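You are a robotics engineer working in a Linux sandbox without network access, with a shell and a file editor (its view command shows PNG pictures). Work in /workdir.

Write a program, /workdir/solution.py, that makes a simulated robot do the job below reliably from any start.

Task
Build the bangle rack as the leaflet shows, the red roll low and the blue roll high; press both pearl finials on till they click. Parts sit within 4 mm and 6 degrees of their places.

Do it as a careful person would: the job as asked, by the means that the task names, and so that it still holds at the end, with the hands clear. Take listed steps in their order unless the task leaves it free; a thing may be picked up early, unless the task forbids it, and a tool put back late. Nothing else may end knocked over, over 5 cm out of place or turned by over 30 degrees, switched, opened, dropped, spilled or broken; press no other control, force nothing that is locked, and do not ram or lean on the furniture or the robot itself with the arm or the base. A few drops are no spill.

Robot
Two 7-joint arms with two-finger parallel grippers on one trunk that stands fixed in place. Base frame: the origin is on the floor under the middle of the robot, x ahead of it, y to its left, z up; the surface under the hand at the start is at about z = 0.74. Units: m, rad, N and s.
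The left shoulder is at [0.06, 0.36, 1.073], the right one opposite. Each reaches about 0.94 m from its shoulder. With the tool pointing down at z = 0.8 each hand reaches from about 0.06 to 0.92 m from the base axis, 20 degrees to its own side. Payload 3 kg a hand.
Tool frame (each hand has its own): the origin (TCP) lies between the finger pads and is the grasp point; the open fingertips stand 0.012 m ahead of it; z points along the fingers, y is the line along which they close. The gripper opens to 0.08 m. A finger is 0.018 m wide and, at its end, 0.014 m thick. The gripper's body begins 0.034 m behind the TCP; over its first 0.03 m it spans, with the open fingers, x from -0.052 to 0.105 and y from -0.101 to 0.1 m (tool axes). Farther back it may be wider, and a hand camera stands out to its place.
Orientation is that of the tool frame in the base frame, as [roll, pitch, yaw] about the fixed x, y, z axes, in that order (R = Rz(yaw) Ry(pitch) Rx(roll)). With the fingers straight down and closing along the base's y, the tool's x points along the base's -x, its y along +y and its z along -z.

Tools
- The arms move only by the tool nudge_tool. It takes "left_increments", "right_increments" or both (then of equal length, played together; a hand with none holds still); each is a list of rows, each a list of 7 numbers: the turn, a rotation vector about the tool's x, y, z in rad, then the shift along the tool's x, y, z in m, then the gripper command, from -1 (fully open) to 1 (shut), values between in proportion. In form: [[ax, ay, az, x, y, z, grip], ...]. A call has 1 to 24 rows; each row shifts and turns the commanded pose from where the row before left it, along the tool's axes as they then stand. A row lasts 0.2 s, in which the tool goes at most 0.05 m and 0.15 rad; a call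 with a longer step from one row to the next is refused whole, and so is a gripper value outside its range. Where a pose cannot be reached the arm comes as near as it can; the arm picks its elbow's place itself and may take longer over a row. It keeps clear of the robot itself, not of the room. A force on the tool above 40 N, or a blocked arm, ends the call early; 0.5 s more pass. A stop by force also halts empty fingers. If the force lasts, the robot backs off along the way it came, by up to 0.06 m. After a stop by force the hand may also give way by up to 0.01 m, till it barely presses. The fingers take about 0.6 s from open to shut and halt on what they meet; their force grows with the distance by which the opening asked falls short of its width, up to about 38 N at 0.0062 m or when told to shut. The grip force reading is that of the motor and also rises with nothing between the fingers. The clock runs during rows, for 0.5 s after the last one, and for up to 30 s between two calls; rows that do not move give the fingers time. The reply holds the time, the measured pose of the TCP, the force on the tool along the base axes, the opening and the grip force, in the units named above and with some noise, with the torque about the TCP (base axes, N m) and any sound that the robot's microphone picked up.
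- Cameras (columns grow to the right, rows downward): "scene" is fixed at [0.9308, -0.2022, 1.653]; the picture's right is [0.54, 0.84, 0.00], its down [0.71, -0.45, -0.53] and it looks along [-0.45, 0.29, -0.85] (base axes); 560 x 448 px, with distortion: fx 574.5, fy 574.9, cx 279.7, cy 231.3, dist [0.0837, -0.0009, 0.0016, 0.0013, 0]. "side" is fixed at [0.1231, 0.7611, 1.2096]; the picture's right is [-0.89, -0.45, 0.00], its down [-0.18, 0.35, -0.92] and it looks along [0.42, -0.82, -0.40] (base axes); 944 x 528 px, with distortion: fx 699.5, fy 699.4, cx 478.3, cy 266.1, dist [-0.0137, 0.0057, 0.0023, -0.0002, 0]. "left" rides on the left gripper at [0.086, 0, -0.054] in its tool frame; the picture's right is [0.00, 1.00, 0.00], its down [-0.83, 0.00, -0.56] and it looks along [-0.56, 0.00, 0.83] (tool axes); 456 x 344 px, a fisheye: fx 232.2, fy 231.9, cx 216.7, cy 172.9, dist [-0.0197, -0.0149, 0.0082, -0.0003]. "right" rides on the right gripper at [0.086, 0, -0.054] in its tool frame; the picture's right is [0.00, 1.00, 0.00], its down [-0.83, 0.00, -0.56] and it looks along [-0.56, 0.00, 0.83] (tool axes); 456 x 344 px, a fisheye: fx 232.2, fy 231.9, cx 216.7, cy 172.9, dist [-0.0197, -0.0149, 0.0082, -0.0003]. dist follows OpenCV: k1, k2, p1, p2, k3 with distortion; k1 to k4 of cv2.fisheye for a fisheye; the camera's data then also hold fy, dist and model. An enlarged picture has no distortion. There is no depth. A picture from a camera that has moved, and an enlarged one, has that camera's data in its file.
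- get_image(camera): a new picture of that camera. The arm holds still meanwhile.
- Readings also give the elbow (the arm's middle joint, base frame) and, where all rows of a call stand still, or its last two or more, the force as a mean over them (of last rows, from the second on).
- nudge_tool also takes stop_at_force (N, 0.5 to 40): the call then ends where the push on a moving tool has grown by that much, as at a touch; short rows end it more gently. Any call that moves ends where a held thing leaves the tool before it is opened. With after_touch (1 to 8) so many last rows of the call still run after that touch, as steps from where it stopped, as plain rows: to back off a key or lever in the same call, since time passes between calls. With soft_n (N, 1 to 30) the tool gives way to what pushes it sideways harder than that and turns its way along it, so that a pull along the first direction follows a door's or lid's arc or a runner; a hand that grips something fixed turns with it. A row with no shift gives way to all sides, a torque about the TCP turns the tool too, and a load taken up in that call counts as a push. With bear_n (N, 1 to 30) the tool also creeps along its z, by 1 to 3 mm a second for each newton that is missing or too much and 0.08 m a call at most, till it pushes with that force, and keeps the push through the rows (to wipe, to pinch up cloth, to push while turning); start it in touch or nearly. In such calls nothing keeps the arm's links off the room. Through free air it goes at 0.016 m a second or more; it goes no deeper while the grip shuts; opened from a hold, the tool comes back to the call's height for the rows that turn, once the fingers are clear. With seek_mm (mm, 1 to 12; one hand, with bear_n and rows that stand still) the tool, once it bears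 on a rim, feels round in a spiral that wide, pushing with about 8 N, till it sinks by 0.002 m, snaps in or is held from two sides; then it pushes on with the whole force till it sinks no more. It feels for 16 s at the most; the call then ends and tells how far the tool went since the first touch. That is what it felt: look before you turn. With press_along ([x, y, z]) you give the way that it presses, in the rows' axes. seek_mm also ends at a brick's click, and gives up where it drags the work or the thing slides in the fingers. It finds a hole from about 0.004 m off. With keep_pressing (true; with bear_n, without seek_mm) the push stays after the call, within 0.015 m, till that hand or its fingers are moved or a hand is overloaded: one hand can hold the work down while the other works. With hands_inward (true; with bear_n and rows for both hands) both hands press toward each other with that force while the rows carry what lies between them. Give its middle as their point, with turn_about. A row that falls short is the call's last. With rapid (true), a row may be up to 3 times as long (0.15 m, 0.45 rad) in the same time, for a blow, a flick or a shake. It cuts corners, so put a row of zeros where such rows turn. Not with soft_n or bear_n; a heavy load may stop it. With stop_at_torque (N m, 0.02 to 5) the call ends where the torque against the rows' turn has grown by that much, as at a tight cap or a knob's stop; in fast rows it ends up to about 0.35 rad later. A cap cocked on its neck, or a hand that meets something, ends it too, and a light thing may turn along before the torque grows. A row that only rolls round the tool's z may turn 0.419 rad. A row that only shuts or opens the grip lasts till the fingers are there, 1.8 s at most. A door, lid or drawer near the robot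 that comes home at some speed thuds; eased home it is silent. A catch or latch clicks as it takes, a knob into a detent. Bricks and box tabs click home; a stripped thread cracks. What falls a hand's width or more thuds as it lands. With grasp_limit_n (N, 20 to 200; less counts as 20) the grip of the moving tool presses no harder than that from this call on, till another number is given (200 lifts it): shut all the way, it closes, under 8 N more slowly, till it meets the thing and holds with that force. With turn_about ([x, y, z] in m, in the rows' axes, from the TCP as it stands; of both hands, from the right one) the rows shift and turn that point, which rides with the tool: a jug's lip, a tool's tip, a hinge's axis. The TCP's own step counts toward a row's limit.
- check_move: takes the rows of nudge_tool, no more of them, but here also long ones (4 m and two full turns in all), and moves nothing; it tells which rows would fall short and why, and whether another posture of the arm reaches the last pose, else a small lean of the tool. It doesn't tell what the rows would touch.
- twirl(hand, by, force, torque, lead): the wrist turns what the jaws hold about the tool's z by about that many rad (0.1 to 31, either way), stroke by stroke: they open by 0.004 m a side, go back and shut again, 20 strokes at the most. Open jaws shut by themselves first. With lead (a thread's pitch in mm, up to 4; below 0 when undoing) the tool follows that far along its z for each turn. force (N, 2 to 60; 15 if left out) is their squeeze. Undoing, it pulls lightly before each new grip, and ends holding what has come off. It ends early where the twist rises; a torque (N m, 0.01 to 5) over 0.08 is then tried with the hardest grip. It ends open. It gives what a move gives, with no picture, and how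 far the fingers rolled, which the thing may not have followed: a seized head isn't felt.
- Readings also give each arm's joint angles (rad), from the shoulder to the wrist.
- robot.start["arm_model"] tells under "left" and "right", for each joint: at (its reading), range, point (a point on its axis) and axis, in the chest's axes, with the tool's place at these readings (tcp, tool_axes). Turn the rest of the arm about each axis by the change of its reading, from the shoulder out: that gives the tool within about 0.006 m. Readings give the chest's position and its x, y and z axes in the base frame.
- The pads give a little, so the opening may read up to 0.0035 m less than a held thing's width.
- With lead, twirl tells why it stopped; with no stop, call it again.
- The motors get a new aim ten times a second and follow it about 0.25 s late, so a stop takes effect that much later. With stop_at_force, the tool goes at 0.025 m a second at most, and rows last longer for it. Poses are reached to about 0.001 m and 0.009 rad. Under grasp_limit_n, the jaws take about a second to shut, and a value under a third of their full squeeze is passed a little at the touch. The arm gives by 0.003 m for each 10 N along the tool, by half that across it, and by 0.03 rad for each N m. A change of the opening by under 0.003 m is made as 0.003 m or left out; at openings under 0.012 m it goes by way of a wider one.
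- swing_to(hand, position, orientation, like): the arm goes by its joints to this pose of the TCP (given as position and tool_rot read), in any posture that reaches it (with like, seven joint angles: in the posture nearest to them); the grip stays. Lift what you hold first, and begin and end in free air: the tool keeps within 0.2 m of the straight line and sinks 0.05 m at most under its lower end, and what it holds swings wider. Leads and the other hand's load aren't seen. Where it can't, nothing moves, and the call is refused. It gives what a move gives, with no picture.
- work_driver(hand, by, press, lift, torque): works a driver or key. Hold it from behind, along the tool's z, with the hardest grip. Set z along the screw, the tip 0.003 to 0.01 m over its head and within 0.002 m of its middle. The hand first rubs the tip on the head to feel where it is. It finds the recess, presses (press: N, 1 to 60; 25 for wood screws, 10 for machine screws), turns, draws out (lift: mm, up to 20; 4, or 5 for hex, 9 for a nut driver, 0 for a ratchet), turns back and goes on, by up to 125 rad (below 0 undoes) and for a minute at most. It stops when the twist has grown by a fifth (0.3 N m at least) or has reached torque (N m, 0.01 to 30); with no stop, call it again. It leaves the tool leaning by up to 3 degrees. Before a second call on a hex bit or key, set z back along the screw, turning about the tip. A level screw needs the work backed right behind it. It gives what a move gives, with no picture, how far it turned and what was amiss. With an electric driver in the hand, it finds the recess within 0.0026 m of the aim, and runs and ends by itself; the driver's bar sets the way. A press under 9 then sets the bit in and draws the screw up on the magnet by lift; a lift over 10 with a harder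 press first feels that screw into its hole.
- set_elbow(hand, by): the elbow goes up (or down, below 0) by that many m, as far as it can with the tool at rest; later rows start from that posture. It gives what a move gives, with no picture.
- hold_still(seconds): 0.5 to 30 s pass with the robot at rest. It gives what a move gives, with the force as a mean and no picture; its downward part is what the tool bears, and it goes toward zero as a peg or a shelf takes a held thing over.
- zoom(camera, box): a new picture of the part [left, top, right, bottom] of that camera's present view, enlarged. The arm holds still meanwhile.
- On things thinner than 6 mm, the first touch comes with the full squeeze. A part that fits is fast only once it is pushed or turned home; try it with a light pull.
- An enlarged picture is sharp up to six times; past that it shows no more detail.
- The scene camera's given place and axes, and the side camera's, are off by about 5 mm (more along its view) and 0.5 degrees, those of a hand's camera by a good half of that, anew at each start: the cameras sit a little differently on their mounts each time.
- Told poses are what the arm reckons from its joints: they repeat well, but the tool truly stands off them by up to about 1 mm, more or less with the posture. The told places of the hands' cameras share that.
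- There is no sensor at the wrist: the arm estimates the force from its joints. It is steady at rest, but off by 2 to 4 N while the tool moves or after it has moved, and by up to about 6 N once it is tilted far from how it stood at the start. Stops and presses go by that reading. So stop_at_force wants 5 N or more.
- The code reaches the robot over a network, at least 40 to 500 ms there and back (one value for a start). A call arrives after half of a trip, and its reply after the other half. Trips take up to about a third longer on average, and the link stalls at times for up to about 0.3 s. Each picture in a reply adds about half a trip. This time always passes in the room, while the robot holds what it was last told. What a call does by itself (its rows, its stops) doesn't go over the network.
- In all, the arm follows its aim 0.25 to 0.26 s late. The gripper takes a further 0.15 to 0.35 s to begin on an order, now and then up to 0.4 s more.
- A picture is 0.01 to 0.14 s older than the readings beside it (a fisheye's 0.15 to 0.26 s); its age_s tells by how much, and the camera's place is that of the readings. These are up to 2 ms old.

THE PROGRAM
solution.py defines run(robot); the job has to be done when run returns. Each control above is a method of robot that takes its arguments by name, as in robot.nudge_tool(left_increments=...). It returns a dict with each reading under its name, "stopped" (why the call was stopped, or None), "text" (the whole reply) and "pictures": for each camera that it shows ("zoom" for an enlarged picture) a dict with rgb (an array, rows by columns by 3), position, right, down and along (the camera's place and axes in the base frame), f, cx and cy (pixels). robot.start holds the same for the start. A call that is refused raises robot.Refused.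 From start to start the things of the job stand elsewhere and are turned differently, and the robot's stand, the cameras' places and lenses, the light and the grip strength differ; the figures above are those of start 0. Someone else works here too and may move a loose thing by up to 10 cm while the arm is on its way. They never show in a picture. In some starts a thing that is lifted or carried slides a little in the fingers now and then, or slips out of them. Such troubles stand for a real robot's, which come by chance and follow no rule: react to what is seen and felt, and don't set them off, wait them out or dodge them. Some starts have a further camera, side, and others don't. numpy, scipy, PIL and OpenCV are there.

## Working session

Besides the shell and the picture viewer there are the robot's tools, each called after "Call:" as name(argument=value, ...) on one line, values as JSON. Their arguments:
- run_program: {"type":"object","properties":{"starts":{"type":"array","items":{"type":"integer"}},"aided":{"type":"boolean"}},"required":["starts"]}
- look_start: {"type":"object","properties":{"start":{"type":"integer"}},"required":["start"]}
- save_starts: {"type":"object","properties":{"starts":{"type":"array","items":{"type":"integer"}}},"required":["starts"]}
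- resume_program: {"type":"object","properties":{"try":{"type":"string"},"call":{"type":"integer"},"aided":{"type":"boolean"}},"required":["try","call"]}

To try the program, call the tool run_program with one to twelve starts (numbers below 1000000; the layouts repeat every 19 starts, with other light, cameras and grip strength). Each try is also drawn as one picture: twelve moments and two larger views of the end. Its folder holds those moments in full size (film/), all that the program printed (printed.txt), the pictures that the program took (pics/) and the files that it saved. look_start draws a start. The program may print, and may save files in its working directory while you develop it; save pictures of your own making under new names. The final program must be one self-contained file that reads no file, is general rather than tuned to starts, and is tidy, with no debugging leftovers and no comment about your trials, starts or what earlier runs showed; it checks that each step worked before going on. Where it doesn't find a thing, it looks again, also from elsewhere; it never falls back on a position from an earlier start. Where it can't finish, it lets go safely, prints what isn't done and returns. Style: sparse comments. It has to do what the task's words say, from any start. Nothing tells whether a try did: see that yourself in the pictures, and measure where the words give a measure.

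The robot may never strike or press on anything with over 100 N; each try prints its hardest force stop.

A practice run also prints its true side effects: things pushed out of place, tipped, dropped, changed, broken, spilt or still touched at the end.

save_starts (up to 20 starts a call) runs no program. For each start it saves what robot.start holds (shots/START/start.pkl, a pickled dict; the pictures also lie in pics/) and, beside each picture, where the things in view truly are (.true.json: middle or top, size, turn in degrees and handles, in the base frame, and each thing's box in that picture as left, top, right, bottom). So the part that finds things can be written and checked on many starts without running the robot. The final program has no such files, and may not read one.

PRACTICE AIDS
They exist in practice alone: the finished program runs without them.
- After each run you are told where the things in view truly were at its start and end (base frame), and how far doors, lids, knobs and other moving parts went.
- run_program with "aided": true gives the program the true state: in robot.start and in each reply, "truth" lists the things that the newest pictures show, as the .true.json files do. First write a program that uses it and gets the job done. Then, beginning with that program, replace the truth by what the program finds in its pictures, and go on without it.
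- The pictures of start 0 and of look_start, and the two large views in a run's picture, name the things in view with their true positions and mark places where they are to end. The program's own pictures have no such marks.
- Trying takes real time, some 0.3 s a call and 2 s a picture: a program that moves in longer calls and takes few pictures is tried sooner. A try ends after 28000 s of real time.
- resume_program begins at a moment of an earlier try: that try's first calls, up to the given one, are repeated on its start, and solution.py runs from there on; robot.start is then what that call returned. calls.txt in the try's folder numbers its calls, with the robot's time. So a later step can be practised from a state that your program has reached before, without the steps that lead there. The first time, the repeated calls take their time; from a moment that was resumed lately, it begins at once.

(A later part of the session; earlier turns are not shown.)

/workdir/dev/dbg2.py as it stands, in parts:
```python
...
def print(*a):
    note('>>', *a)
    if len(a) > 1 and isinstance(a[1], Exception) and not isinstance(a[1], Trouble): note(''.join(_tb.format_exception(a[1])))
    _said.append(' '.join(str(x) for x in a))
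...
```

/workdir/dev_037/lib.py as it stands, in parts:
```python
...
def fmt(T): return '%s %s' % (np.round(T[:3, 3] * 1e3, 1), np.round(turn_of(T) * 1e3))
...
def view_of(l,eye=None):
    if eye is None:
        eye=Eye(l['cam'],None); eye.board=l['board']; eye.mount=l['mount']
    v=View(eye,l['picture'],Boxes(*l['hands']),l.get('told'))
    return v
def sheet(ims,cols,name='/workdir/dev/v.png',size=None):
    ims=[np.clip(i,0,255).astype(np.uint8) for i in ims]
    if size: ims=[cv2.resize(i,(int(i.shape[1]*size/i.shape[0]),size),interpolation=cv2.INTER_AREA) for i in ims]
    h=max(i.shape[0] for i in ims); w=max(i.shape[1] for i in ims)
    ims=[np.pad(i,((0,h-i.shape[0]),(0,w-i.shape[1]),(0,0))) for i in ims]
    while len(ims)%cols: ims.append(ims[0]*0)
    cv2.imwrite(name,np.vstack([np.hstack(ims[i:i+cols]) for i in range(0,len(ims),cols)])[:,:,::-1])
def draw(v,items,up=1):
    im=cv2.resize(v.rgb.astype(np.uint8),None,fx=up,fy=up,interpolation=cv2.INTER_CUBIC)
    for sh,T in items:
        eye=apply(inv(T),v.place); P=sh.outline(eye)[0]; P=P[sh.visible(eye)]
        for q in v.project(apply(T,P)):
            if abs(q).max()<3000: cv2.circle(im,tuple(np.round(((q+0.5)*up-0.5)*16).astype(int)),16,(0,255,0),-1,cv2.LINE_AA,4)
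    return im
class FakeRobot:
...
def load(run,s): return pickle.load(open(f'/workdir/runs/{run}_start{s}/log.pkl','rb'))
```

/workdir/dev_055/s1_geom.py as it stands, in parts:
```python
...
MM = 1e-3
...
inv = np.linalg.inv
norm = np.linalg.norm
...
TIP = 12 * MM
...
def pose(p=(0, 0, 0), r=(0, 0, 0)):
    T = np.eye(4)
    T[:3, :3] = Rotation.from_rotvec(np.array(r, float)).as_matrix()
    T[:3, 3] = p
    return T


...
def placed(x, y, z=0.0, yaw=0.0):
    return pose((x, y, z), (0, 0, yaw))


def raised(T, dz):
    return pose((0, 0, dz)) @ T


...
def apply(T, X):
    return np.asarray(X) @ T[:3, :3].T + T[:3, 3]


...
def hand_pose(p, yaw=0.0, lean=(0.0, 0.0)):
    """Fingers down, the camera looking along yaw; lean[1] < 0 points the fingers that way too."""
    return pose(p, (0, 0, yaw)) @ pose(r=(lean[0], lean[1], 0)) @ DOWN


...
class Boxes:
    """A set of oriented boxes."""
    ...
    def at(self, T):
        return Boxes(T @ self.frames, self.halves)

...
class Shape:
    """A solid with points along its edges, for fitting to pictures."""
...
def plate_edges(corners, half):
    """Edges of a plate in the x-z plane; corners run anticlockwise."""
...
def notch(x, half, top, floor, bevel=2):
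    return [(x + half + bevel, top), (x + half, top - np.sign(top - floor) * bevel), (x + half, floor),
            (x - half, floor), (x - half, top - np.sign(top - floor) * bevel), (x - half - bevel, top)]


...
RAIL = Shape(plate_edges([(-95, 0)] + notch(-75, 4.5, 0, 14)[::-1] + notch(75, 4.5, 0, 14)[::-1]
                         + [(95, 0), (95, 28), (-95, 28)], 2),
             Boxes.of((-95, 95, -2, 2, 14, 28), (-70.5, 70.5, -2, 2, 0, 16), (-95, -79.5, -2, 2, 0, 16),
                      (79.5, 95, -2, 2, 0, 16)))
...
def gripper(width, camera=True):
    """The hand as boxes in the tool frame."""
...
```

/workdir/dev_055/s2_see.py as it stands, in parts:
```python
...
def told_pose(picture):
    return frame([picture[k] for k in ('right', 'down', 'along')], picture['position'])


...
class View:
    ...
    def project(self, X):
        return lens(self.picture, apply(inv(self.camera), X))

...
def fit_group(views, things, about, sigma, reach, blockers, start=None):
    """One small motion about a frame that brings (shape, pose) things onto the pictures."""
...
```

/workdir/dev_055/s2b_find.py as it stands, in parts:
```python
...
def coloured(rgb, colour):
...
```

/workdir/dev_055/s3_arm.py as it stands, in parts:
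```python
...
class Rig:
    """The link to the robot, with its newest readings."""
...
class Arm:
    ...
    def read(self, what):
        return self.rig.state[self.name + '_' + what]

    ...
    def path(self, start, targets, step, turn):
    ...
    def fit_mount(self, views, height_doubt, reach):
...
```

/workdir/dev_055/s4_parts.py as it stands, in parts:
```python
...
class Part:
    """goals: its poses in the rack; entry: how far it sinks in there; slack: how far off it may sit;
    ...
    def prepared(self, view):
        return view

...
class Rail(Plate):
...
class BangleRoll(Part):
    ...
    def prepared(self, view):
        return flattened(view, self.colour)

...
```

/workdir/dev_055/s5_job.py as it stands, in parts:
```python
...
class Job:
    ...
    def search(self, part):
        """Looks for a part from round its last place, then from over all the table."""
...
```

View /tmp/s.png

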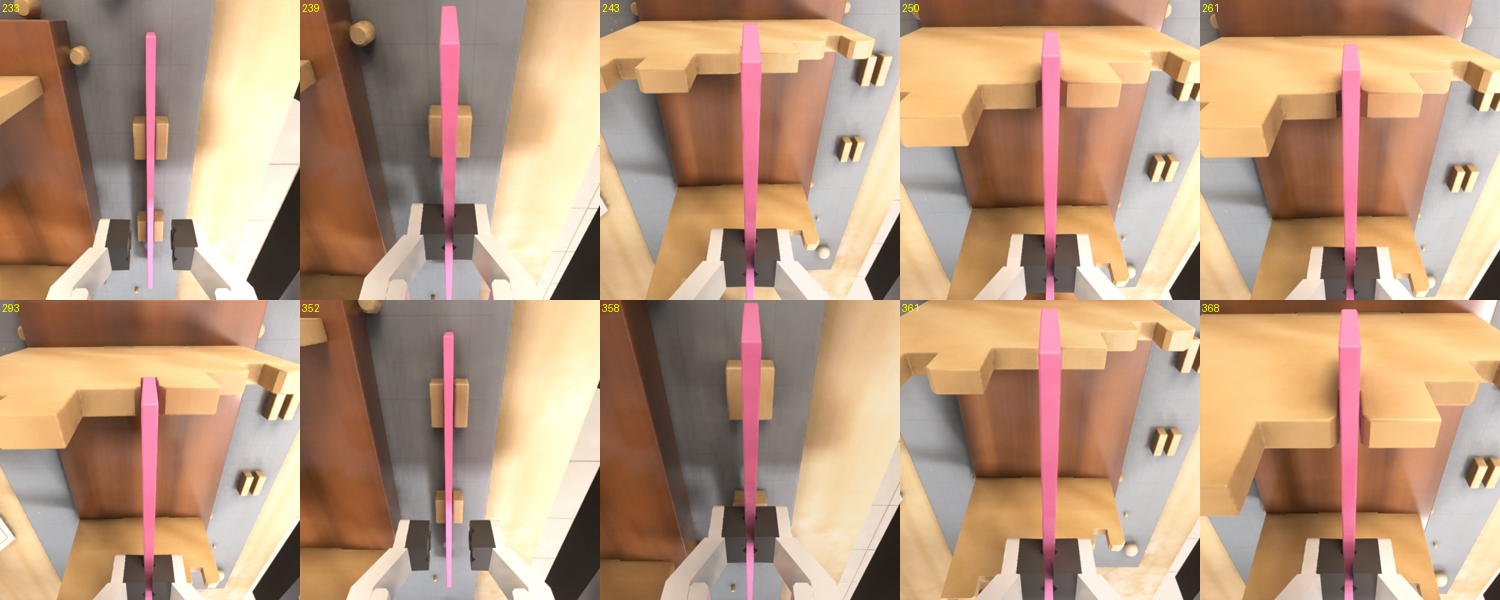

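```bash
cd /workdir/dev; sed -n '/^class View/,/^def /p' s2_see.py | head -90; sed -n '/^class Fit/,/^def fit_group/p' s2_see.py; sed -n '/^def fit_group/,/^$/p' s2_see.py;  sed -n '/    def calibrate/,/^$/p' s3_arm.py; sed -n '/    def prepared/,/^$/p' s4_parts.py
```

```text
class View:
    def __init__(self, eye, picture, hands=None, told=None):
        self.eye, self.picture = eye, picture
        self.hands = hands or Boxes()
        self.told = told_pose(picture) if told is None else told
        self.rgb = np.asarray(picture['rgb'])[..., :3].astype(np.float32)
        self.soft = cv2.GaussianBlur(self.rgb, (0, 0), 0.8)
        self.size = np.array(self.rgb.shape[1::-1])

    @property
    def camera(self):
        return inv(self.eye.board) @ self.told @ self.eye.mount

    @property
    def place(self):
        return self.camera[:3, 3]

    def project(self, X):
        return lens(self.picture, apply(inv(self.camera), X))

    def inside(self, q, margin=3):
        return (q >= margin).all(-1) & (q <= self.size - 1 - margin).all(-1)

    def clear(self, X, blockers):
        return self.inside(self.project(X)) & ~blockers.hide(X, self.place) & ~self.hands.hide(X, self.place, -2 * MM)

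    def scale(self, X):
        """Pixels per metre at X."""
        c = apply(inv(self.camera), X)
        return self.picture['f'] / (norm(c, axis=-1) if self.picture.get('model') == 'fisheye' else c[..., 2])

    def sample(self, q, image=None):
        q = q.astype(np.float32)
        return cv2.remap(self.soft if image is None else image, q[..., 0], q[..., 1], cv2.INTER_LINEAR,
                         borderMode=cv2.BORDER_REPLICATE)

    def plan(self, xs, ys, z):
        """The picture laid out on a level plane (rows along x), and where it holds something."""
        X = np.stack(np.broadcast_arrays(xs[:, None], ys[None], z), -1)
        q = self.project(X)
        return self.sample(q, self.rgb), self.inside(q, 1)


def edge_search(view, q, normal, reach):
class Fit:
    """Moves x till the shapes' edges lie on the pictures' edges.

    terms: (view, shape, between, blockers); between(x) is the shape's pose in the camera's axes.
    """

    def __init__(self, terms, sigma, reaches, start=None):
        sigma = np.array(sigma, float)
        x = np.zeros(len(sigma)) if start is None else np.array(start, float)
        for reach in reaches:
            found = [self.measure(term, x, reach) for term in terms]
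            self.count = sum(f[0] for f in found)
            found = [f[1:] for f in found if len(f) > 1]
            if not found:
                self.x, self.share, self.spread = x, 0.0, sigma
                return
            soft = np.concatenate([np.maximum(reach * 0.3, 0.5 / f[5]) for f in found])
            for _ in range(3):
                r = self.misses(found, x)
                J = np.stack([(self.misses(found, x + d) - r) / 1e-5 for d in np.eye(len(x)) * 1e-5], 1)
                w = 0.1 / (soft ** 2 + r ** 2)
                H = J.T @ (J * w[:, None]) + np.diag(sigma ** -2)
                x = x - np.linalg.solve(H, J.T @ (w * r) + x / sigma ** 2)
        self.x = x
        self.spread = np.sqrt(np.diag(inv(H)))
        self.rest = self.misses(found, x)
        spare = 0.4 * MM * (len({id(f[0]) for f in found}) > 1)
        near = np.concatenate([np.maximum(f[1].roughness + spare, 0.9 / f[5]) for f in found])
        self.share = np.sum(np.abs(self.rest) < near) / max(self.count, 1)

    @staticmethod
    def measure(term, x, reach):
        view, shape, between, blockers = term
        T = between(x)
        eye = inv(T)[:3, 3]
        P, tangents = shape.outline(eye)
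        c = apply(T, P)
        q = lens(view.picture, c)
        along = lens(view.picture, apply(T, P + tangents * MM)) - q
        camera = view.camera
        scale = view.picture['f'] / np.maximum(c[:, 2], 0.01)
        seen = shape.visible(eye) & view.inside(q, 5) & (c[:, 2] > 0.02) & (norm(along, axis=1) > 0.15 * MM * scale)
        i = np.flatnonzero(seen)
        world = apply(camera, c[i])
        i = i[~(blockers.hide(world, camera[:3, 3]) | view.hands.hide(world, camera[:3, 3], -1.5 * MM))]
        if len(i) < 3:
            return (len(i),)
        normal = unit(along[i])[:, ::-1] * [1, -1]
        offset, clear = edge_search(view, q[i], normal, max(1.5, reach * np.median(scale[i])))
        hit = q[i] + offset[:, None] * normal
        return len(i), view, shape, between, i[clear], (hit[clear], normal[clear]), scale[i][clear]

    @staticmethod
    def misses(found, x):
        out = []
        for view, shape, between, i, (hit, normal), scale in found:
            T = between(x)
            P = shape.outline(inv(T)[:3, 3])[0][i]
            out.append(np.sum((lens(view.picture, apply(T, P)) - hit) * normal, 1) / scale)
        return np.concatenate(out)


def reaches_from(first):
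    steps = [first]
    while steps[-1] > 0.7 * MM:
        steps.append(steps[-1] * 0.65)
    return [first] + steps + steps[-1:]


def fit_group(views, things, about, sigma, reach, blockers, start=None):
def fit_group(views, things, about, sigma, reach, blockers, start=None):
    """One small motion about a frame that brings (shape, pose) things onto the pictures."""
    terms = [(v, shape, lambda x, C=inv(v.camera) @ about, B=inv(about) @ T: C @ pose6(x) @ B, blockers)
             for v in views for shape, T in things]
    fit = Fit(terms, sigma, reaches_from(reach), start)
    fit.motion = about @ pose6(fit.x) @ inv(about)
    return fit

    def calibrate(self):
        """Finds the camera's mount and the board's place from several sides of the plinth."""
        views = []
        for x, y, z, yaw, lean in ((0, 0.06, 0.2, 0, 0), (0, -0.06, 0.2, 0, 0), (-0.03, 0, 0.21, -3.0, 0),
                                   (-0.03, 0, 0.2, -1.5, 0), (0, 0.1, 0.21, -1.5, -0.5)):
            self.go(hand_pose((x, y * self.side, z), yaw * self.side, (0, lean)))
            if not views:
                grid = np.arange(-0.05, 0.05, 0.002)
                score, shift = match_board(self.look(), grid, grid, np.radians([-3, 0, 3]))
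                if score < 0.5:
                    raise Trouble('the plinth is not where it was seen')
                self.eye.board = self.eye.board @ shift
            views.append(self.look(PLINTH.points * [1.15, 1.1, 1]))
        self.fit_mount(views, 0.01, 9 * MM)
        self.jaws(0)
        spot = hand_pose((0, 0, PLINTH_TOP + TIP), -PI / 2 * self.side)
        self.go(raised(spot, 0.19), raised(spot, 0.03))
        if not self.touch(raised(spot, -0.025), 6, 1.5 * MM):
            raise Trouble('the %s hand does not feel the plinth' % self.name)
        self.rig.settle()
        rise = pose((0, 0, self.tool[2, 3] - spot[2, 3] + 0.3 * MM * max(0.0, self.force[2])))
        self.go(raised(spot, 0.19))
        self.eye.board = self.eye.board @ rise
        self.eye.mount = inv(self.camera_in_tool) @ inv(rise) @ self.camera_in_tool @ self.eye.mount
        self.fit_mount(views, 0.02 * MM, 2 * MM)
        self.calibrated = True

    def prepared(self, view):
        return view

    def prepared(self, view):
        return flattened(view, self.colour)
```

```bash
cd /workdir/dev; sed -n '/    def fit_mount/,/^$/p' s3_arm.py; sed -n '/^def told_pose/,/^$/p' s2_see.py s1_geom.py;  sed -n '/^def flattened/,/^$/p' s2*.py s4*.py; cat > t72.py <<'E'
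exec(open('/workdir/dev/lib.py').read())
from PIL import Image
def pic(run,n):
    f=glob.glob(f'/workdir/runs/{run}/pics/{n}_*.json')[0]; j=json.load(open(f)); j['rgb']=np.array(Image.open(f[:-5]+'.png').convert('RGB')); return j
def setup(run,start,P,name):
    rig=Rig(FakeRobot(start)); arm=[a for a in rig.arms if a.name==name][0]
    arm.eye.board=placed(*P,0.752)
    fs=sorted(glob.glob(f'/workdir/runs/{run}/pics/*_zoom.json'))[:10]
    ns=[f.split('/')[-1][:3] for f in fs][:5] if name=='left' else [f.split('/')[-1][:3] for f in fs][5:]
    views=[view(arm,run,n,0.08)[0] for n in ns]
    arm.fit_mount(views,0.02*MM,9*MM); arm.fit_mount(views,0.02*MM,2*MM)
    return arm
def view(arm,run,n,w):
    p=pic(run,n); tool=inv(arm.eye.board)@told_pose(p)@inv(arm.camera_in_tool)
    return View(arm.eye,p,gripper(w,camera=False).at(tool)),tool
E
cat > t73.py <<'E'
exec(open('/workdir/dev/t72.py').read())
run='055_start60006'
arm=setup(run,50002,(0.438,0.04),'right'); print(fmt(arm.eye.mount),fmt(arm.eye.board))
rail=Rail('r')
ims=[]
for n,grip0 in (('239',12.),('358',12.)):
    v,tool=view(arm,run,n,0.0035)
    rail.pose=tool@inv(hand_pose((0,0,0.016),0)@pose((0.012,0,0)))
    pv=rail.prepared(v); pinch=tool@pose((0,0,0.6*TIP)); out=[]
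    for sw,sg in (([(0,0)],rail.hand_sigma),(rail.swings,rail.swing_sigma)):
      for slid,swing in product(rail.slides,sw):
        guess=raised(rail.pose,-slid)
        fit=fit_group([pv],[(RAIL,guess)],pinch,sg,3*MM,Boxes(),(0,0,0,*swing,0)); fit.pose=fit.motion@guess
        out.append((fit.share-2*norm(fit.pose[:3,3]-rail.pose[:3,3])-0.2*norm(fit.x[3:]),fit.share,sg is rail.hand_sigma,fit))
    out.sort(key=lambda o:-o[0]); print(n)
    for o in out[:7]+[o for o in out if o[2]][:2]: print('  %.3f %.3f'%o[:2],o[2],fmt(inv(rail.pose)@o[3].pose),np.round(o[3].spread*1e3,1))
    ims+= [draw(v,[(RAIL,out[0][3].pose)]),draw(pv,[])]
sheet(ims,4,size=480)
E
python3 t73.py
```

```text
    def fit_mount(self, views, height_doubt, reach):
        board = self.eye.board
        now = np.concatenate([np.zeros(6), self.eye.mount[:3, 3], turn_of(self.eye.mount)])
        terms = [(v, PLINTH, lambda x, C=inv(v.told) @ board: inv(pose6(x[6:])) @ C @ pose6(x[:6]), Boxes())
                 for v in views]
        sigma = [0.01, 0.01, height_doubt, 0.0007, 0.0007, 0.03] + [0.004] * 3 + [0.007] * 3
        fit = Fit(terms, sigma, reaches_from(reach), now)
        if fit.share < 0.6:
            raise Trouble('the %s camera does not make out the plinth' % self.name)
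        self.eye.board, self.eye.mount = board @ pose6(fit.x[:6]), pose6(fit.x[6:])
def told_pose(picture):
    return frame([picture[k] for k in ('right', 'down', 'along')], picture['position'])

def flattened(view, colour):
    """The view with the roll's ribs and shading painted over."""
    flat = copy.copy(view)
    mask = cv2.morphologyEx(coloured(view.soft, colour).astype(np.uint8), cv2.MORPH_CLOSE, np.ones((3, 3)))
    paint = (220, 0, 0) if colour == 'red' else (0, 30, 220)
    flat.soft = cv2.GaussianBlur(np.where(mask[..., None] > 0, np.float32(paint), view.rgb), (0, 0), 0.8)
    return flat

[-0.3  2.3 -7.5] [ 4. -1. -2.] [438.7  40.3 752. ] [1. 0. 4.]
239
  0.935 0.965 False [-3.5 -1.3 -8.2] [-37.  43.   4.] [ 2.2  0.4  4.3 14.2 85.   4.5]
  0.915 0.946 False [-3.6  0.9 -8.1] [49. 44. -2.] [ 2.2  0.4  4.3 14.1 84.4  4.6]
  0.912 0.965 False [ -6.2  -1.4 -12.6] [-39. 115.   4.] [ 0.9  0.2  3.6 14.2 76.8  4.1]
  0.912 0.966 False [ -6.3   1.1 -12.7] [ 50. 116.  -1.] [ 0.9  0.2  3.4 14.2 71.6  3.3]
  0.911 0.965 False [ -6.3   1.1 -12.8] [ 49. 117.  -1.] [ 0.9  0.2  3.6 14.2 76.8  3.9]
  0.911 0.965 False [ -6.3   1.1 -12.8] [ 49. 118.  -1.] [ 0.9  0.2  3.6 14.2 76.8  3.9]
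  0.900 0.950 False [ -5.9  -1.4 -12.2] [-40. 106.   4.] [ 1.3  0.2  3.4 14.2 71.1  3.8]
  0.845 0.862 True [-0.  -0.3 -7.5] [0. 9. 1.] [ 0.6  0.2  2.7  5.  31.4  3.5]
  0.815 0.833 True [ 0.  -0.3 -8.3] [-0.  8.  1.] [ 0.7  0.2  2.6  5.  27.8  3.3]
358
  0.930 0.982 False [ -2.8   1.  -12.9] [ 48. 119.  -3.] [ 6.   0.2  3.9 13.6 75.5  3.5]
  0.860 0.917 False [ -2.1  -0.3 -14.2] [  1. 140.   1.] [ 0.9  0.2  3.3 12.3 59.5  2.7]
  0.858 0.914 False [ -2.1  -0.3 -14.3] [  2. 139.   1.] [ 1.1  0.2  3.3 15.9 60.3  2.8]
  0.857 0.914 False [ -2.1  -0.3 -14.5] [  1. 140.   1.] [ 1.   0.2  3.7 12.9 64.6  3.1]
  0.850 0.910 False [ -4.4  -1.3 -14.4] [-34. 147.   3.] [ 1.1  0.2  3.5 13.7 65.3  3.8]
  0.849 0.903 False [ -4.5   1.  -12.9] [ 48. 123.  -2.] [ 1.3  0.2  3.8 14.1 74.7  3.9]
  0.849 0.905 False [ -4.6   1.1 -13.2] [ 48. 129.  -2.] [ 1.3  0.2  3.7 14.  72.6  3.9]
  0.800 0.821 True [-0.7 -0.3 -8.7] [-0. 19.  1.] [ 1.   0.2  2.9  5.  37.9  3.5]
  0.760 0.776 True [-0.2 -0.3 -6.7] [ 0. 12.  1.] [ 1.   0.2  3.   5.  37.9  3.5]
```

View /workdir/dev/v.png

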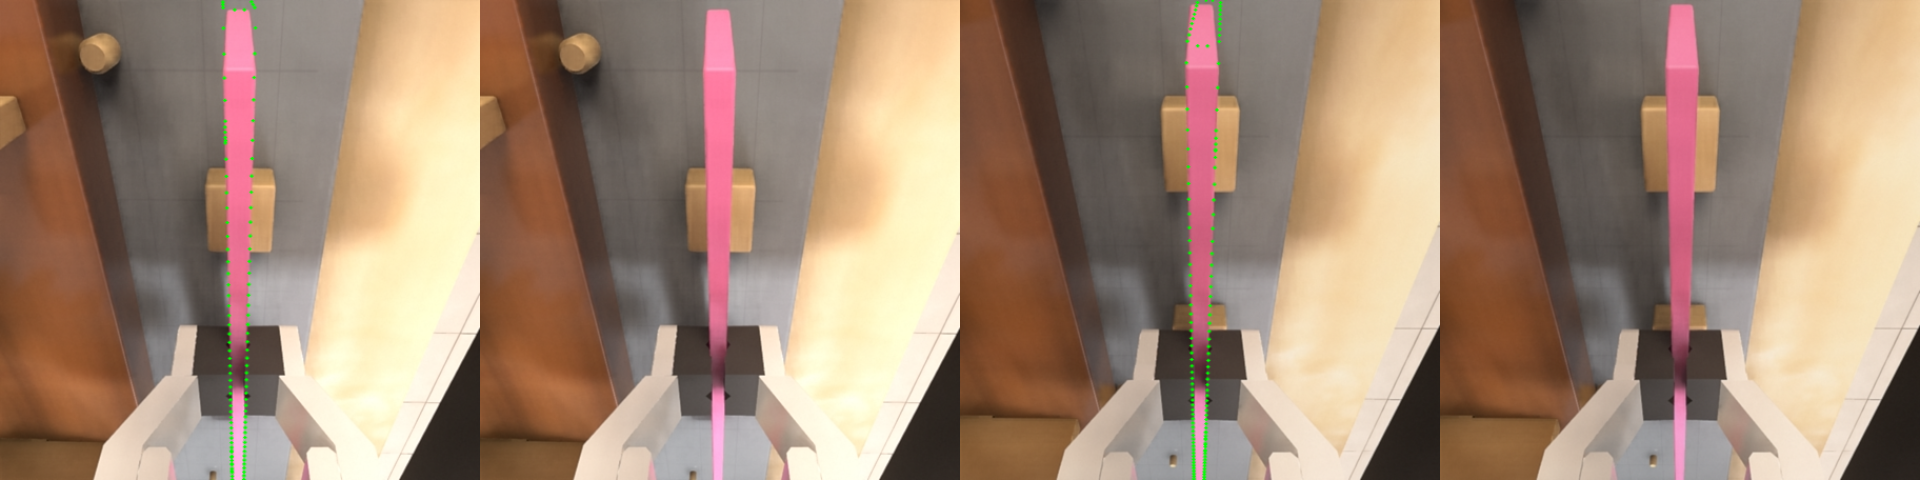

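```bash
cd /workdir/dev; sed -n '/^class Shape/,/^class /p' s1_geom.py | head -62; sed -n '/^def plate_edges/,/^def /p' s1_geom.py; grep -n "swings\|swing_sigma\|slides" s4_parts.py; ls ../runs/*/log.pkl | wc -l; du -shc ../runs/0[3-5]*/log.pkl | tail -1; nproc
```

```text
class Shape:
    """A solid with points along its edges, for fitting to pictures."""
    roughness = 0.4 * MM

    def __init__(self, edges, boxes, step=3.0):
        self.boxes = boxes
        self.skin = boxes.skin()
        rows = []
        for a, b, n1, n2 in edges:
            a, b = np.array(a, float), np.array(b, float)
            length = norm(b - a)
            if length < 4:
                continue
            spare = min(0.35, 2.0 / length)
            for t in np.linspace(spare, 1 - spare, max(2, int(length / step))):
                rows.append([(a + t * (b - a)) * MM, (b - a) / length, n1, n2])
        self.points, self.tangents, self.n1, self.n2 = np.array(rows, float).transpose(1, 0, 2)

    def outline(self, eye):
        return self.points, self.tangents

    def rim(self, count):
        """Points on the edges, their tangents and the sides that they show to."""
        i = np.linspace(0, len(self.points) - 1, count).astype(int)
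        return self.points[i], self.tangents[i], unit(self.n1 + self.n2)[i]

    def visible(self, eye):
        v = unit(eye - self.points)
        f1, f2 = np.sum(v * self.n1, 1), np.sum(v * self.n2, 1)
        return (np.maximum(f1, f2) > 0.05) & ~self.boxes.hide(self.points, eye)


class Roll:
def plate_edges(corners, half):
    """Edges of a plate in the x-z plane; corners run anticlockwise."""
    c = np.array(corners, float)
    d = unit(np.roll(c, -1, 0) - c)
    out = np.stack([d[:, 1], 0 * d[:, 0], -d[:, 0]], 1)
    edges = []
    for i, (a, b) in enumerate(zip(c, np.roll(c, -1, 0))):
        edges += [((a[0], s * half, a[1]), (b[0], s * half, b[1]), out[i], (0, s, 0)) for s in (1, -1)]
        if d[i - 1, 0] * d[i, 1] - d[i - 1, 1] * d[i, 0] > 0.9:
            edges.append(((a[0], -half, a[1]), (a[0], half, a[1]), out[i - 1], out[i]))
    return edges


def rim_edges(cx, cy, hx, hy, z):
114:        def fits_from(swings, sigma):
115:            for slid, swing in product(self.slides, swings):
123:            fits += fits_from(self.swings, self.swing_sigma)
137:    swings = list(product((0, 0.14, -0.14, 0.28, -0.28), (0, 0.12, -0.12)))
138:    swing_sigma = [0.006, 0.0015, 0.012, 0.12, 0.15, 0.04]
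199:    slides = np.arange(0, 36, 7) * MM
229:    slides = np.arange(0, 22, 7) * MM
292:    swing_sigma = [0.008, 0.001, 0.006, 1e-6, 0.2, 0.02]
293:    slides = [0, 7 * MM]
294:    swings = [(0, pitch) for pitch in (0.1, -0.1, 0.22, -0.22, 0.35, -0.35)]
211
4.1G	total
2
```

```bash
cd /workdir/dev; cat > t73.py <<'E'
exec(open('/workdir/dev/t72.py').read())
run='055_start60006'
arm=setup(run,50002,(0.438,0.04),'right')
rail=Rail('r')
edges=plate_edges([(-95, 0)] + notch(-75, 4.5, 0, 14)[::-1] + notch(75, 4.5, 0, 14)[::-1]+ [(95, 0), (95, 28), (-95, 28)], 2)
tips=[e for e in edges if e[0][1]!=e[1][1] and abs(e[0][0])==95]
HELD=Shape(edges+tips*6,RAIL.boxes)
ims=[]
for n in ('239','358'):
    v,tool=view(arm,run,n,0.0035)
    rail.pose=tool@inv(hand_pose((0,0,0.016),0)@pose((0.012,0,0)))
    pinch=tool@pose((0,0,0.6*TIP)); out=[]
    for sw,sg in (([(0,0)],rail.hand_sigma),([(0,p) for p in (.1,-.1,.2,-.2,.3,-.3,.4)],[0.003,0.001,0.012,0.005,0.2,0.005])):
      for slid,swing in product(rail.slides,sw):
        guess=raised(rail.pose,-slid)
        fit=fit_group([v],[(HELD,guess)],pinch,sg,3*MM,Boxes(),(0,0,0,*swing,0)); fit.pose=fit.motion@guess
        out.append((fit.share-2*norm(fit.pose[:3,3]-rail.pose[:3,3])-0.2*norm(fit.x[3:]),fit.share,sg is rail.hand_sigma,fit))
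    out.sort(key=lambda o:-o[0]); print(n)
    for o in out[:7]+[o for o in out if o[2]][:2]: print('  %.3f %.3f'%o[:2],o[2],fmt(inv(rail.pose)@o[3].pose),np.round(o[3].spread*1e3,1),o[3].count)
    ims+= [draw(v,[(HELD,out[0][3].pose)])]
sheet(ims,4,size=400)
E
python3 t73.py
```

```text
239
  0.890 0.949 False [ -1.5  -0.3 -14.7] [ -1. 149.   2.] [0.2 0.2 2.1 4.5 8.7 2.4] 98
  0.886 0.948 False [ -1.7  -0.3 -15.2] [ -1. 161.   2.] [0.2 0.2 2.  4.5 9.  2.5] 97
  0.885 0.949 False [ -1.7  -0.3 -15.7] [ -1. 163.   3.] [0.2 0.1 2.  4.5 8.8 2.2] 99
  0.885 0.948 False [ -1.7  -0.3 -15.4] [ -1. 162.   2.] [0.2 0.2 2.  4.5 9.  2.5] 97
  0.885 0.948 False [ -1.7  -0.3 -15.4] [ -1. 162.   2.] [0.2 0.2 2.  4.5 9.  2.5] 97
  0.885 0.948 False [ -1.7  -0.3 -15.6] [ -1. 162.   2.] [0.2 0.2 2.1 4.6 9.  2.5] 97
  0.875 0.900 False [-3.2 -0.4 -8.6] [ 0. 36.  1.] [ 1.6  0.2  4.3  5.  85.7  3.4] 70
  0.863 0.886 True [ -2.1  -0.3 -10.1] [-0.  9.  0.] [ 0.2  0.2  3.   5.  37.9  3.4] 70
  0.856 0.875 True [-1.2 -0.3 -7.2] [  0. -23.   1.] [ 0.5  0.2  3.   5.  33.8  3.4] 72
358
  0.880 0.949 False [ -3.1  -0.3 -16.6] [  0. 179.   1.] [0.2 0.1 2.  4.5 8.9 2.1] 99
  0.880 0.941 False [ -2.3  -0.3 -15. ] [  0. 154.   1.] [ 0.8  0.1  2.7  4.5 34.7  2.2] 85
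  0.880 0.941 False [ -2.3  -0.3 -15. ] [ -0. 154.   1.] [ 0.8  0.1  2.8  4.5 34.7  2.2] 85
  0.880 0.941 False [ -2.3  -0.3 -15. ] [ -0. 155.   1.] [ 0.8  0.1  2.7  4.5 34.7  2.2] 85
  0.880 0.941 False [ -2.3  -0.3 -15. ] [  0. 155.   1.] [ 0.8  0.1  2.7  4.5 34.7  2.2] 85
  0.880 0.941 False [ -2.3  -0.3 -15. ] [ -0. 155.   1.] [ 0.8  0.1  2.7  4.5 34.7  2.2] 85
  0.880 0.949 False [ -3.1  -0.3 -16.6] [  0. 180.   1.] [0.2 0.1 2.  4.5 8.9 2.1] 99
  0.819 0.839 True [-0.6 -0.3 -8.7] [-0. 16.  0.] [ 1.   0.2  2.9  5.  38.   3.4] 56
  0.533 0.549 True [-0.2 -0.3 -6.7] [ 0. 12.  1.] [ 1.   0.2  3.   5.  37.9  3.5] 82
```

View /workdir/dev/v.png

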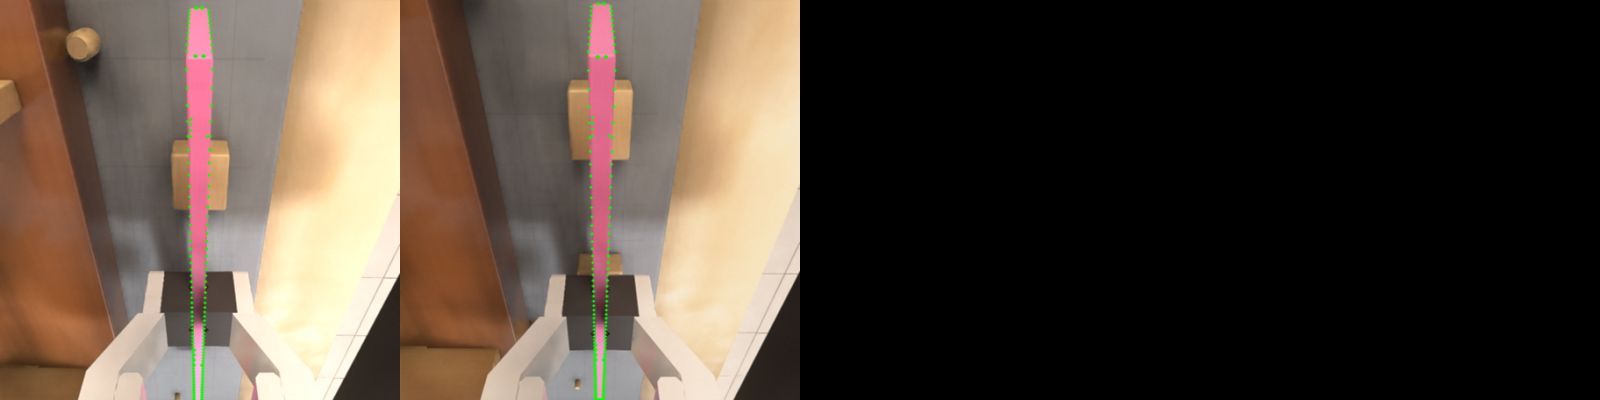

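```bash
cd /workdir/dev; cat > t74.py <<'E'
exec(open('/workdir/dev/lib.py').read())
import re,os
out=[]
for f in sorted(glob.glob('/workdir/runs/0[2-5]*/notes.txt')):
    d=os.path.dirname(f)
    ls=[(int(m.group(1)),l) for l in open(f) for m in [re.search(r'check_hold tie rail L(\d+)',l)] if m]
    if not ls or not os.path.exists(d+'/log.pkl'): continue
    try: L=pickle.load(open(d+'/log.pkl','rb'))
    except Exception as e: continue
    for i,line in ls:
        l=L[i]
        if l.get('held')!=2 or not l.get('truth') or l.get('P') is None or l.get('grip') is None: continue
        t=[t for t in l['truth'] if t['name']=='tie rail']
        if not t: continue
        out.append(dict(run=d.split('/')[-1],i=i,l={k:l[k] for k in('cam','picture','told','board','mount','hands','arms','grip','P','parts','fixed')},t=t[0]))
pickle.dump(out,open('/workdir/dev/held.pkl','wb')); print(len(out),len({o['run'] for o in out}))
E
python3 t74.py; ls -la held.pkl; sed -n '/^def coloured/,/^$/p' s2*.py s4*.py; sed -n '/^class Plate/,/def /p' s4_parts.py; grep -n "fillConvexPoly\|convexHull" s*.py
```

```text
542 89
-rw-r--r-- 1 agent agent 344413433 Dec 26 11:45 held.pkl
def coloured(rgb, colour):
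    r, g, b = np.moveaxis(rgb + 4, -1, 0)
    if colour == 'red':
        return (r > 2.8 * g) & (r > 2.5 * b) & (r > 35)
    if colour == 'blue':
        return (b > 1.9 * r) & (b > 1.25 * g) & (b > 30)
    if colour == 'pink':
        return (r > 1.2 * g) & (r < 2.9 * g) & (b > 1.07 * g) & (r > b) & (r > 50)
    return (b < 0.82 * g) & (np.log(r / g) < 0.03 + 0.7 * np.log(g / b)) & (g > 40)

class Plate(Part):
    """It is taken by its faces or, where it has fallen flat, across its edges."""
    most_tilt = 1.6
    swings = list(product((0, 0.14, -0.14, 0.28, -0.28), (0, 0.12, -0.12)))
    swing_sigma = [0.006, 0.0015, 0.012, 0.12, 0.15, 0.04]

    def width_in(self, hands):
s2b_find.py:190:                cv2.fillConvexPoly(mask, cv2.convexHull(np.round(self.cells(corners)).astype(np.int32)), 1)
solution_017.py:731:                cv2.fillConvexPoly(mask, cv2.convexHull(np.round(self.cells(corners)).astype(np.int32)), 1)
```

```bash
cd /workdir/dev; cat > t75.py <<'E'
exec(open('/workdir/dev/t72.py').read())
edges=plate_edges([(-95, 0)] + notch(-75, 4.5, 0, 14)[::-1] + notch(75, 4.5, 0, 14)[::-1]+ [(95, 0), (95, 28), (-95, 28)], 2)
tips=[e for e in edges if e[0][1]!=e[1][1] and abs(e[0][0])==95]
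HELD=Shape(edges+tips*5,RAIL.boxes)
def stray(view,T,pink):
    X=apply(T,RAIL.points); c=apply(inv(view.camera),X); X=X[c[:,2]>0.02]
    m=np.zeros(pink.shape,np.uint8)
    cv2.fillConvexPoly(m,cv2.convexHull(np.round(view.project(X)).astype(np.int32)),1)
    m=cv2.dilate(m,np.ones((7,7)))
    return (pink&(m==0)).sum()/max(pink.sum(),1)
def new(self,view,tool,blockers,shape=HELD,use=1.0,thr=0.9):
    pinch=tool@pose((0,0,0.6*TIP)); pink=coloured(view.soft,'pink')
    fits=[]
    for swings,sigma in (([(0,0)],self.hand_sigma),([(0,p) for p in (.1,-.1,.2,-.2,.3,-.3)],[0.003,0.001,0.012,0.005,0.2,0.005]),(self.swings,self.swing_sigma)):
        for slid,swing in product(self.slides,swings):
            guess=raised(self.pose,-slid)
            fit=fit_group([view],[(shape,guess)],pinch,sigma,3*MM,blockers,(0,0,0,*swing,0)); fit.pose=fit.motion@guess
            fit.stray=stray(view,fit.pose,pink)
            fits.append((fit.share-use*fit.stray-2*norm(fit.pose[:3,3]-self.pose[:3,3])-0.2*norm(fit.x[3:]),fit))
        least=min(f.stray for _,f in fits)
        if max(f.share-use*f.stray for _,f in fits)>0.85: break
    fit=max(fits,key=lambda f:f[0])[1]
    if fit.share>0.5: self.pose=fit.pose
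    return fit.share,fit.stray,len(fits)
if __name__=='__main__':
    D=pickle.load(open('held.pkl','rb')); k=int(sys.argv[1]); res=[]
    for o in D[k::2]:
        l=o['l']; v=view_of(l); tool=l['arms'][l['cam']][0]
        block=Boxes(*l['fixed'])
        row=[]
        for f in (None,Part.in_hand,new):
            r=Rail('r'); r.pose=tool@l['grip']; info=f(r,v,tool,block) if f else None
            c=apply(l['board']@r.pose,(0,0,0.014))-np.array(o['t']['centre'])
            e=c@(l['board']@r.pose)[:3,:3]*1e3
            row.append([*e,np.degrees(np.arccos(np.clip(r.pose[2,2],-1,1)))-o['t']['tilt']])
        res.append((o['run'],o['i'],np.array(row),info,o['t']['tilt']))
    pickle.dump(res,open(f'hb{k}.pkl','wb'))
E
cat > t76.py <<'E'
import pickle,numpy as np
np.set_printoptions(suppress=True,linewidth=200,precision=1)
R=sum((pickle.load(open(f'/workdir/dev/hb{k}.pkl','rb')) for k in (0,1)),[])
R=[r for r in R if r[4]<30]
A=np.abs(np.array([r[2] for r in R])); print(len(R))
for j,n in enumerate(('prior','old','new')): print(n,'p50',np.percentile(A[:,j],50,axis=0),'p90',np.percentile(A[:,j],90,axis=0),'p98',np.percentile(A[:,j],98,axis=0),'bad',(A[:,j,[0,1,2,3]]>[2.2,2.2,4,2.5]).any(1).sum())
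print('stray',np.percentile([r[3][1] for r in R],[50,90,99]).round(3)*100,'fits',np.unique([r[3][2] for r in R],return_counts=True))
for r in sorted(R,key=lambda r:r[:2]):
    b=(np.abs(r[2][1:])>[2.2,2.2,4,2.5]).any(1)
    if b[0]!=b[1]: print(r[0],r[1],'NEWBAD' if b[1] else 'fixed ',r[2][1],r[2][2],np.round(r[3],2)*100,r[4])
E
export OMP_NUM_THREADS=1 OPENBLAS_NUM_THREADS=1; time (python3 t75.py 0 & python3 t75.py 1; wait); python3 t76.py
```

```text
370
prior p50 [0.6 0.3 0.9 0.3] p90 [1.7 0.8 2.5 0.8] p98 [15.1  1.4  5.5  3.1] bad 38
old p50 [0.7 0.4 0.9 0.3] p90 [2.  0.8 2.6 0.9] p98 [15.   1.2  4.8  2. ] bad 46
new p50 [0.9 0.4 0.9 0.3] p90 [2.2 0.9 2.9 1. ] p98 [15.3  1.3  5.3  3.4] bad 58
stray [ 3.9  8.2 14.1] fits (array([ 4, 28, 88]), array([336,  16,  18]))
021_start0 159 NEWBAD [1.9 0.  1.2 0.2] [ 2.7 -0.   0.9  0.3] [ 99.   5. 400.] 0
021_start14 73 NEWBAD [ 0.  -0.7  0.9 -0.1] [ 0.  -1.6  1.1 -3.7] [  99.   14. 8800.] 20
021_start5 62 NEWBAD [-2.1 -0.7  3.3 -0.5] [-0.9 -0.8  4.3 -0.8] [  97.   10. 2800.] 1
024_start4 97 NEWBAD [ 0.4 -0.3  0.8  0.3] [-2.6 -0.3  0.1  0.1] [ 93.   2. 400.] 0
024_start6 44 fixed  [-3.1  0.5  2.2 -0.2] [-0.3  0.5  0.6 -0.1] [  96.    6. 2800.] 1
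025_start12 49 NEWBAD [ 1.3 -0.6  0.2 -0.4] [ 2.3 -0.6  0.5 -0.2] [ 95.   0. 400.] 1
025_start12 50 NEWBAD [ 1.6 -0.1  1.6  0.3] [ 2.7 -0.1  1.1  0.1] [ 95.   0. 400.] 0
025_start12 52 NEWBAD [ 1.9 -0.5  0.5  0.7] [ 2.7 -0.5  1.1  0.2] [ 96.   0. 400.] 0
025_start4 42 NEWBAD [-0.8  0.2  0.4 -0.1] [-2.7  0.2 -0.3 -0.2] [ 94.   5. 400.] 1
028_start1102 52 fixed  [-2.3 -0.1  3.4  0. ] [-0.7 -0.1  3.6  0.1] [ 100.    1. 2800.] 0
028_start1104 45 NEWBAD [-1.7 -0.5  2.   0.5] [-2.7 -0.5  0.9  0.5] [ 94.   0. 400.] 0
028_start1104 46 NEWBAD [-2.  -0.1 -0.5  1.1] [-2.9 -0.1 -0.1  0.1] [ 94.   8. 400.] 0
028_start1104 48 NEWBAD [ 0.5  0.3 -1.   0.4] [-2.8  0.3 -1.2  0.3] [ 94.   2. 400.] 0
035_start3075 43 NEWBAD [ 2.  -0.6  1.2  0.4] [ 2.9 -0.6  1.3  1.1] [100.   5. 400.] 0
035_start3075 44 NEWBAD [1.8 0.2 1.2 0.3] [2.9 0.1 1.  0.3] [ 99.   4. 400.] 0
044_start2021 42 fixed  [-3.5  0.1  2.6 -1.6] [ 0.2 -0.3  0.2  0.6] [  97.    0. 2800.] 11
045_start2021 75 NEWBAD [-1.  -0.4  1.  -0.4] [-2.5 -0.4  1.6 -0.4] [100.   8. 400.] 25
045_start2023 53 fixed  [ 0.   2.2 -0.1  1. ] [ 0.1  2.  -0.1  1. ] [ 97.   3. 400.] 19
047_start2004 61 NEWBAD [-1.  -0.1  0.4  0.2] [-4.2 -0.1  4.8  2.3] [  99.   11. 8800.] 18
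047_start2004 117 NEWBAD [-0.1 -1.2 -1.8  0.1] [ 0.3 -0.   6.7  0.3] [ 100.    9. 2800.] 0
047_start40013 63 fixed  [-1.2 -0.4  9.4 -8.3] [-1.1 -0.4  1.9 -1.6] [  95.    0. 2800.] 9
049_start2002 42 NEWBAD [1.6 0.9 0.4 0.1] [2.2 0.9 0.1 0.1] [100.   6. 400.] 0
real	1m27.892s
user	2m39.809s
sys	0m0.908s
```

```bash
cd /workdir; rm dev/held.pkl; cmp solution.py dev/final_055.py && echo same
```

```text
same
```

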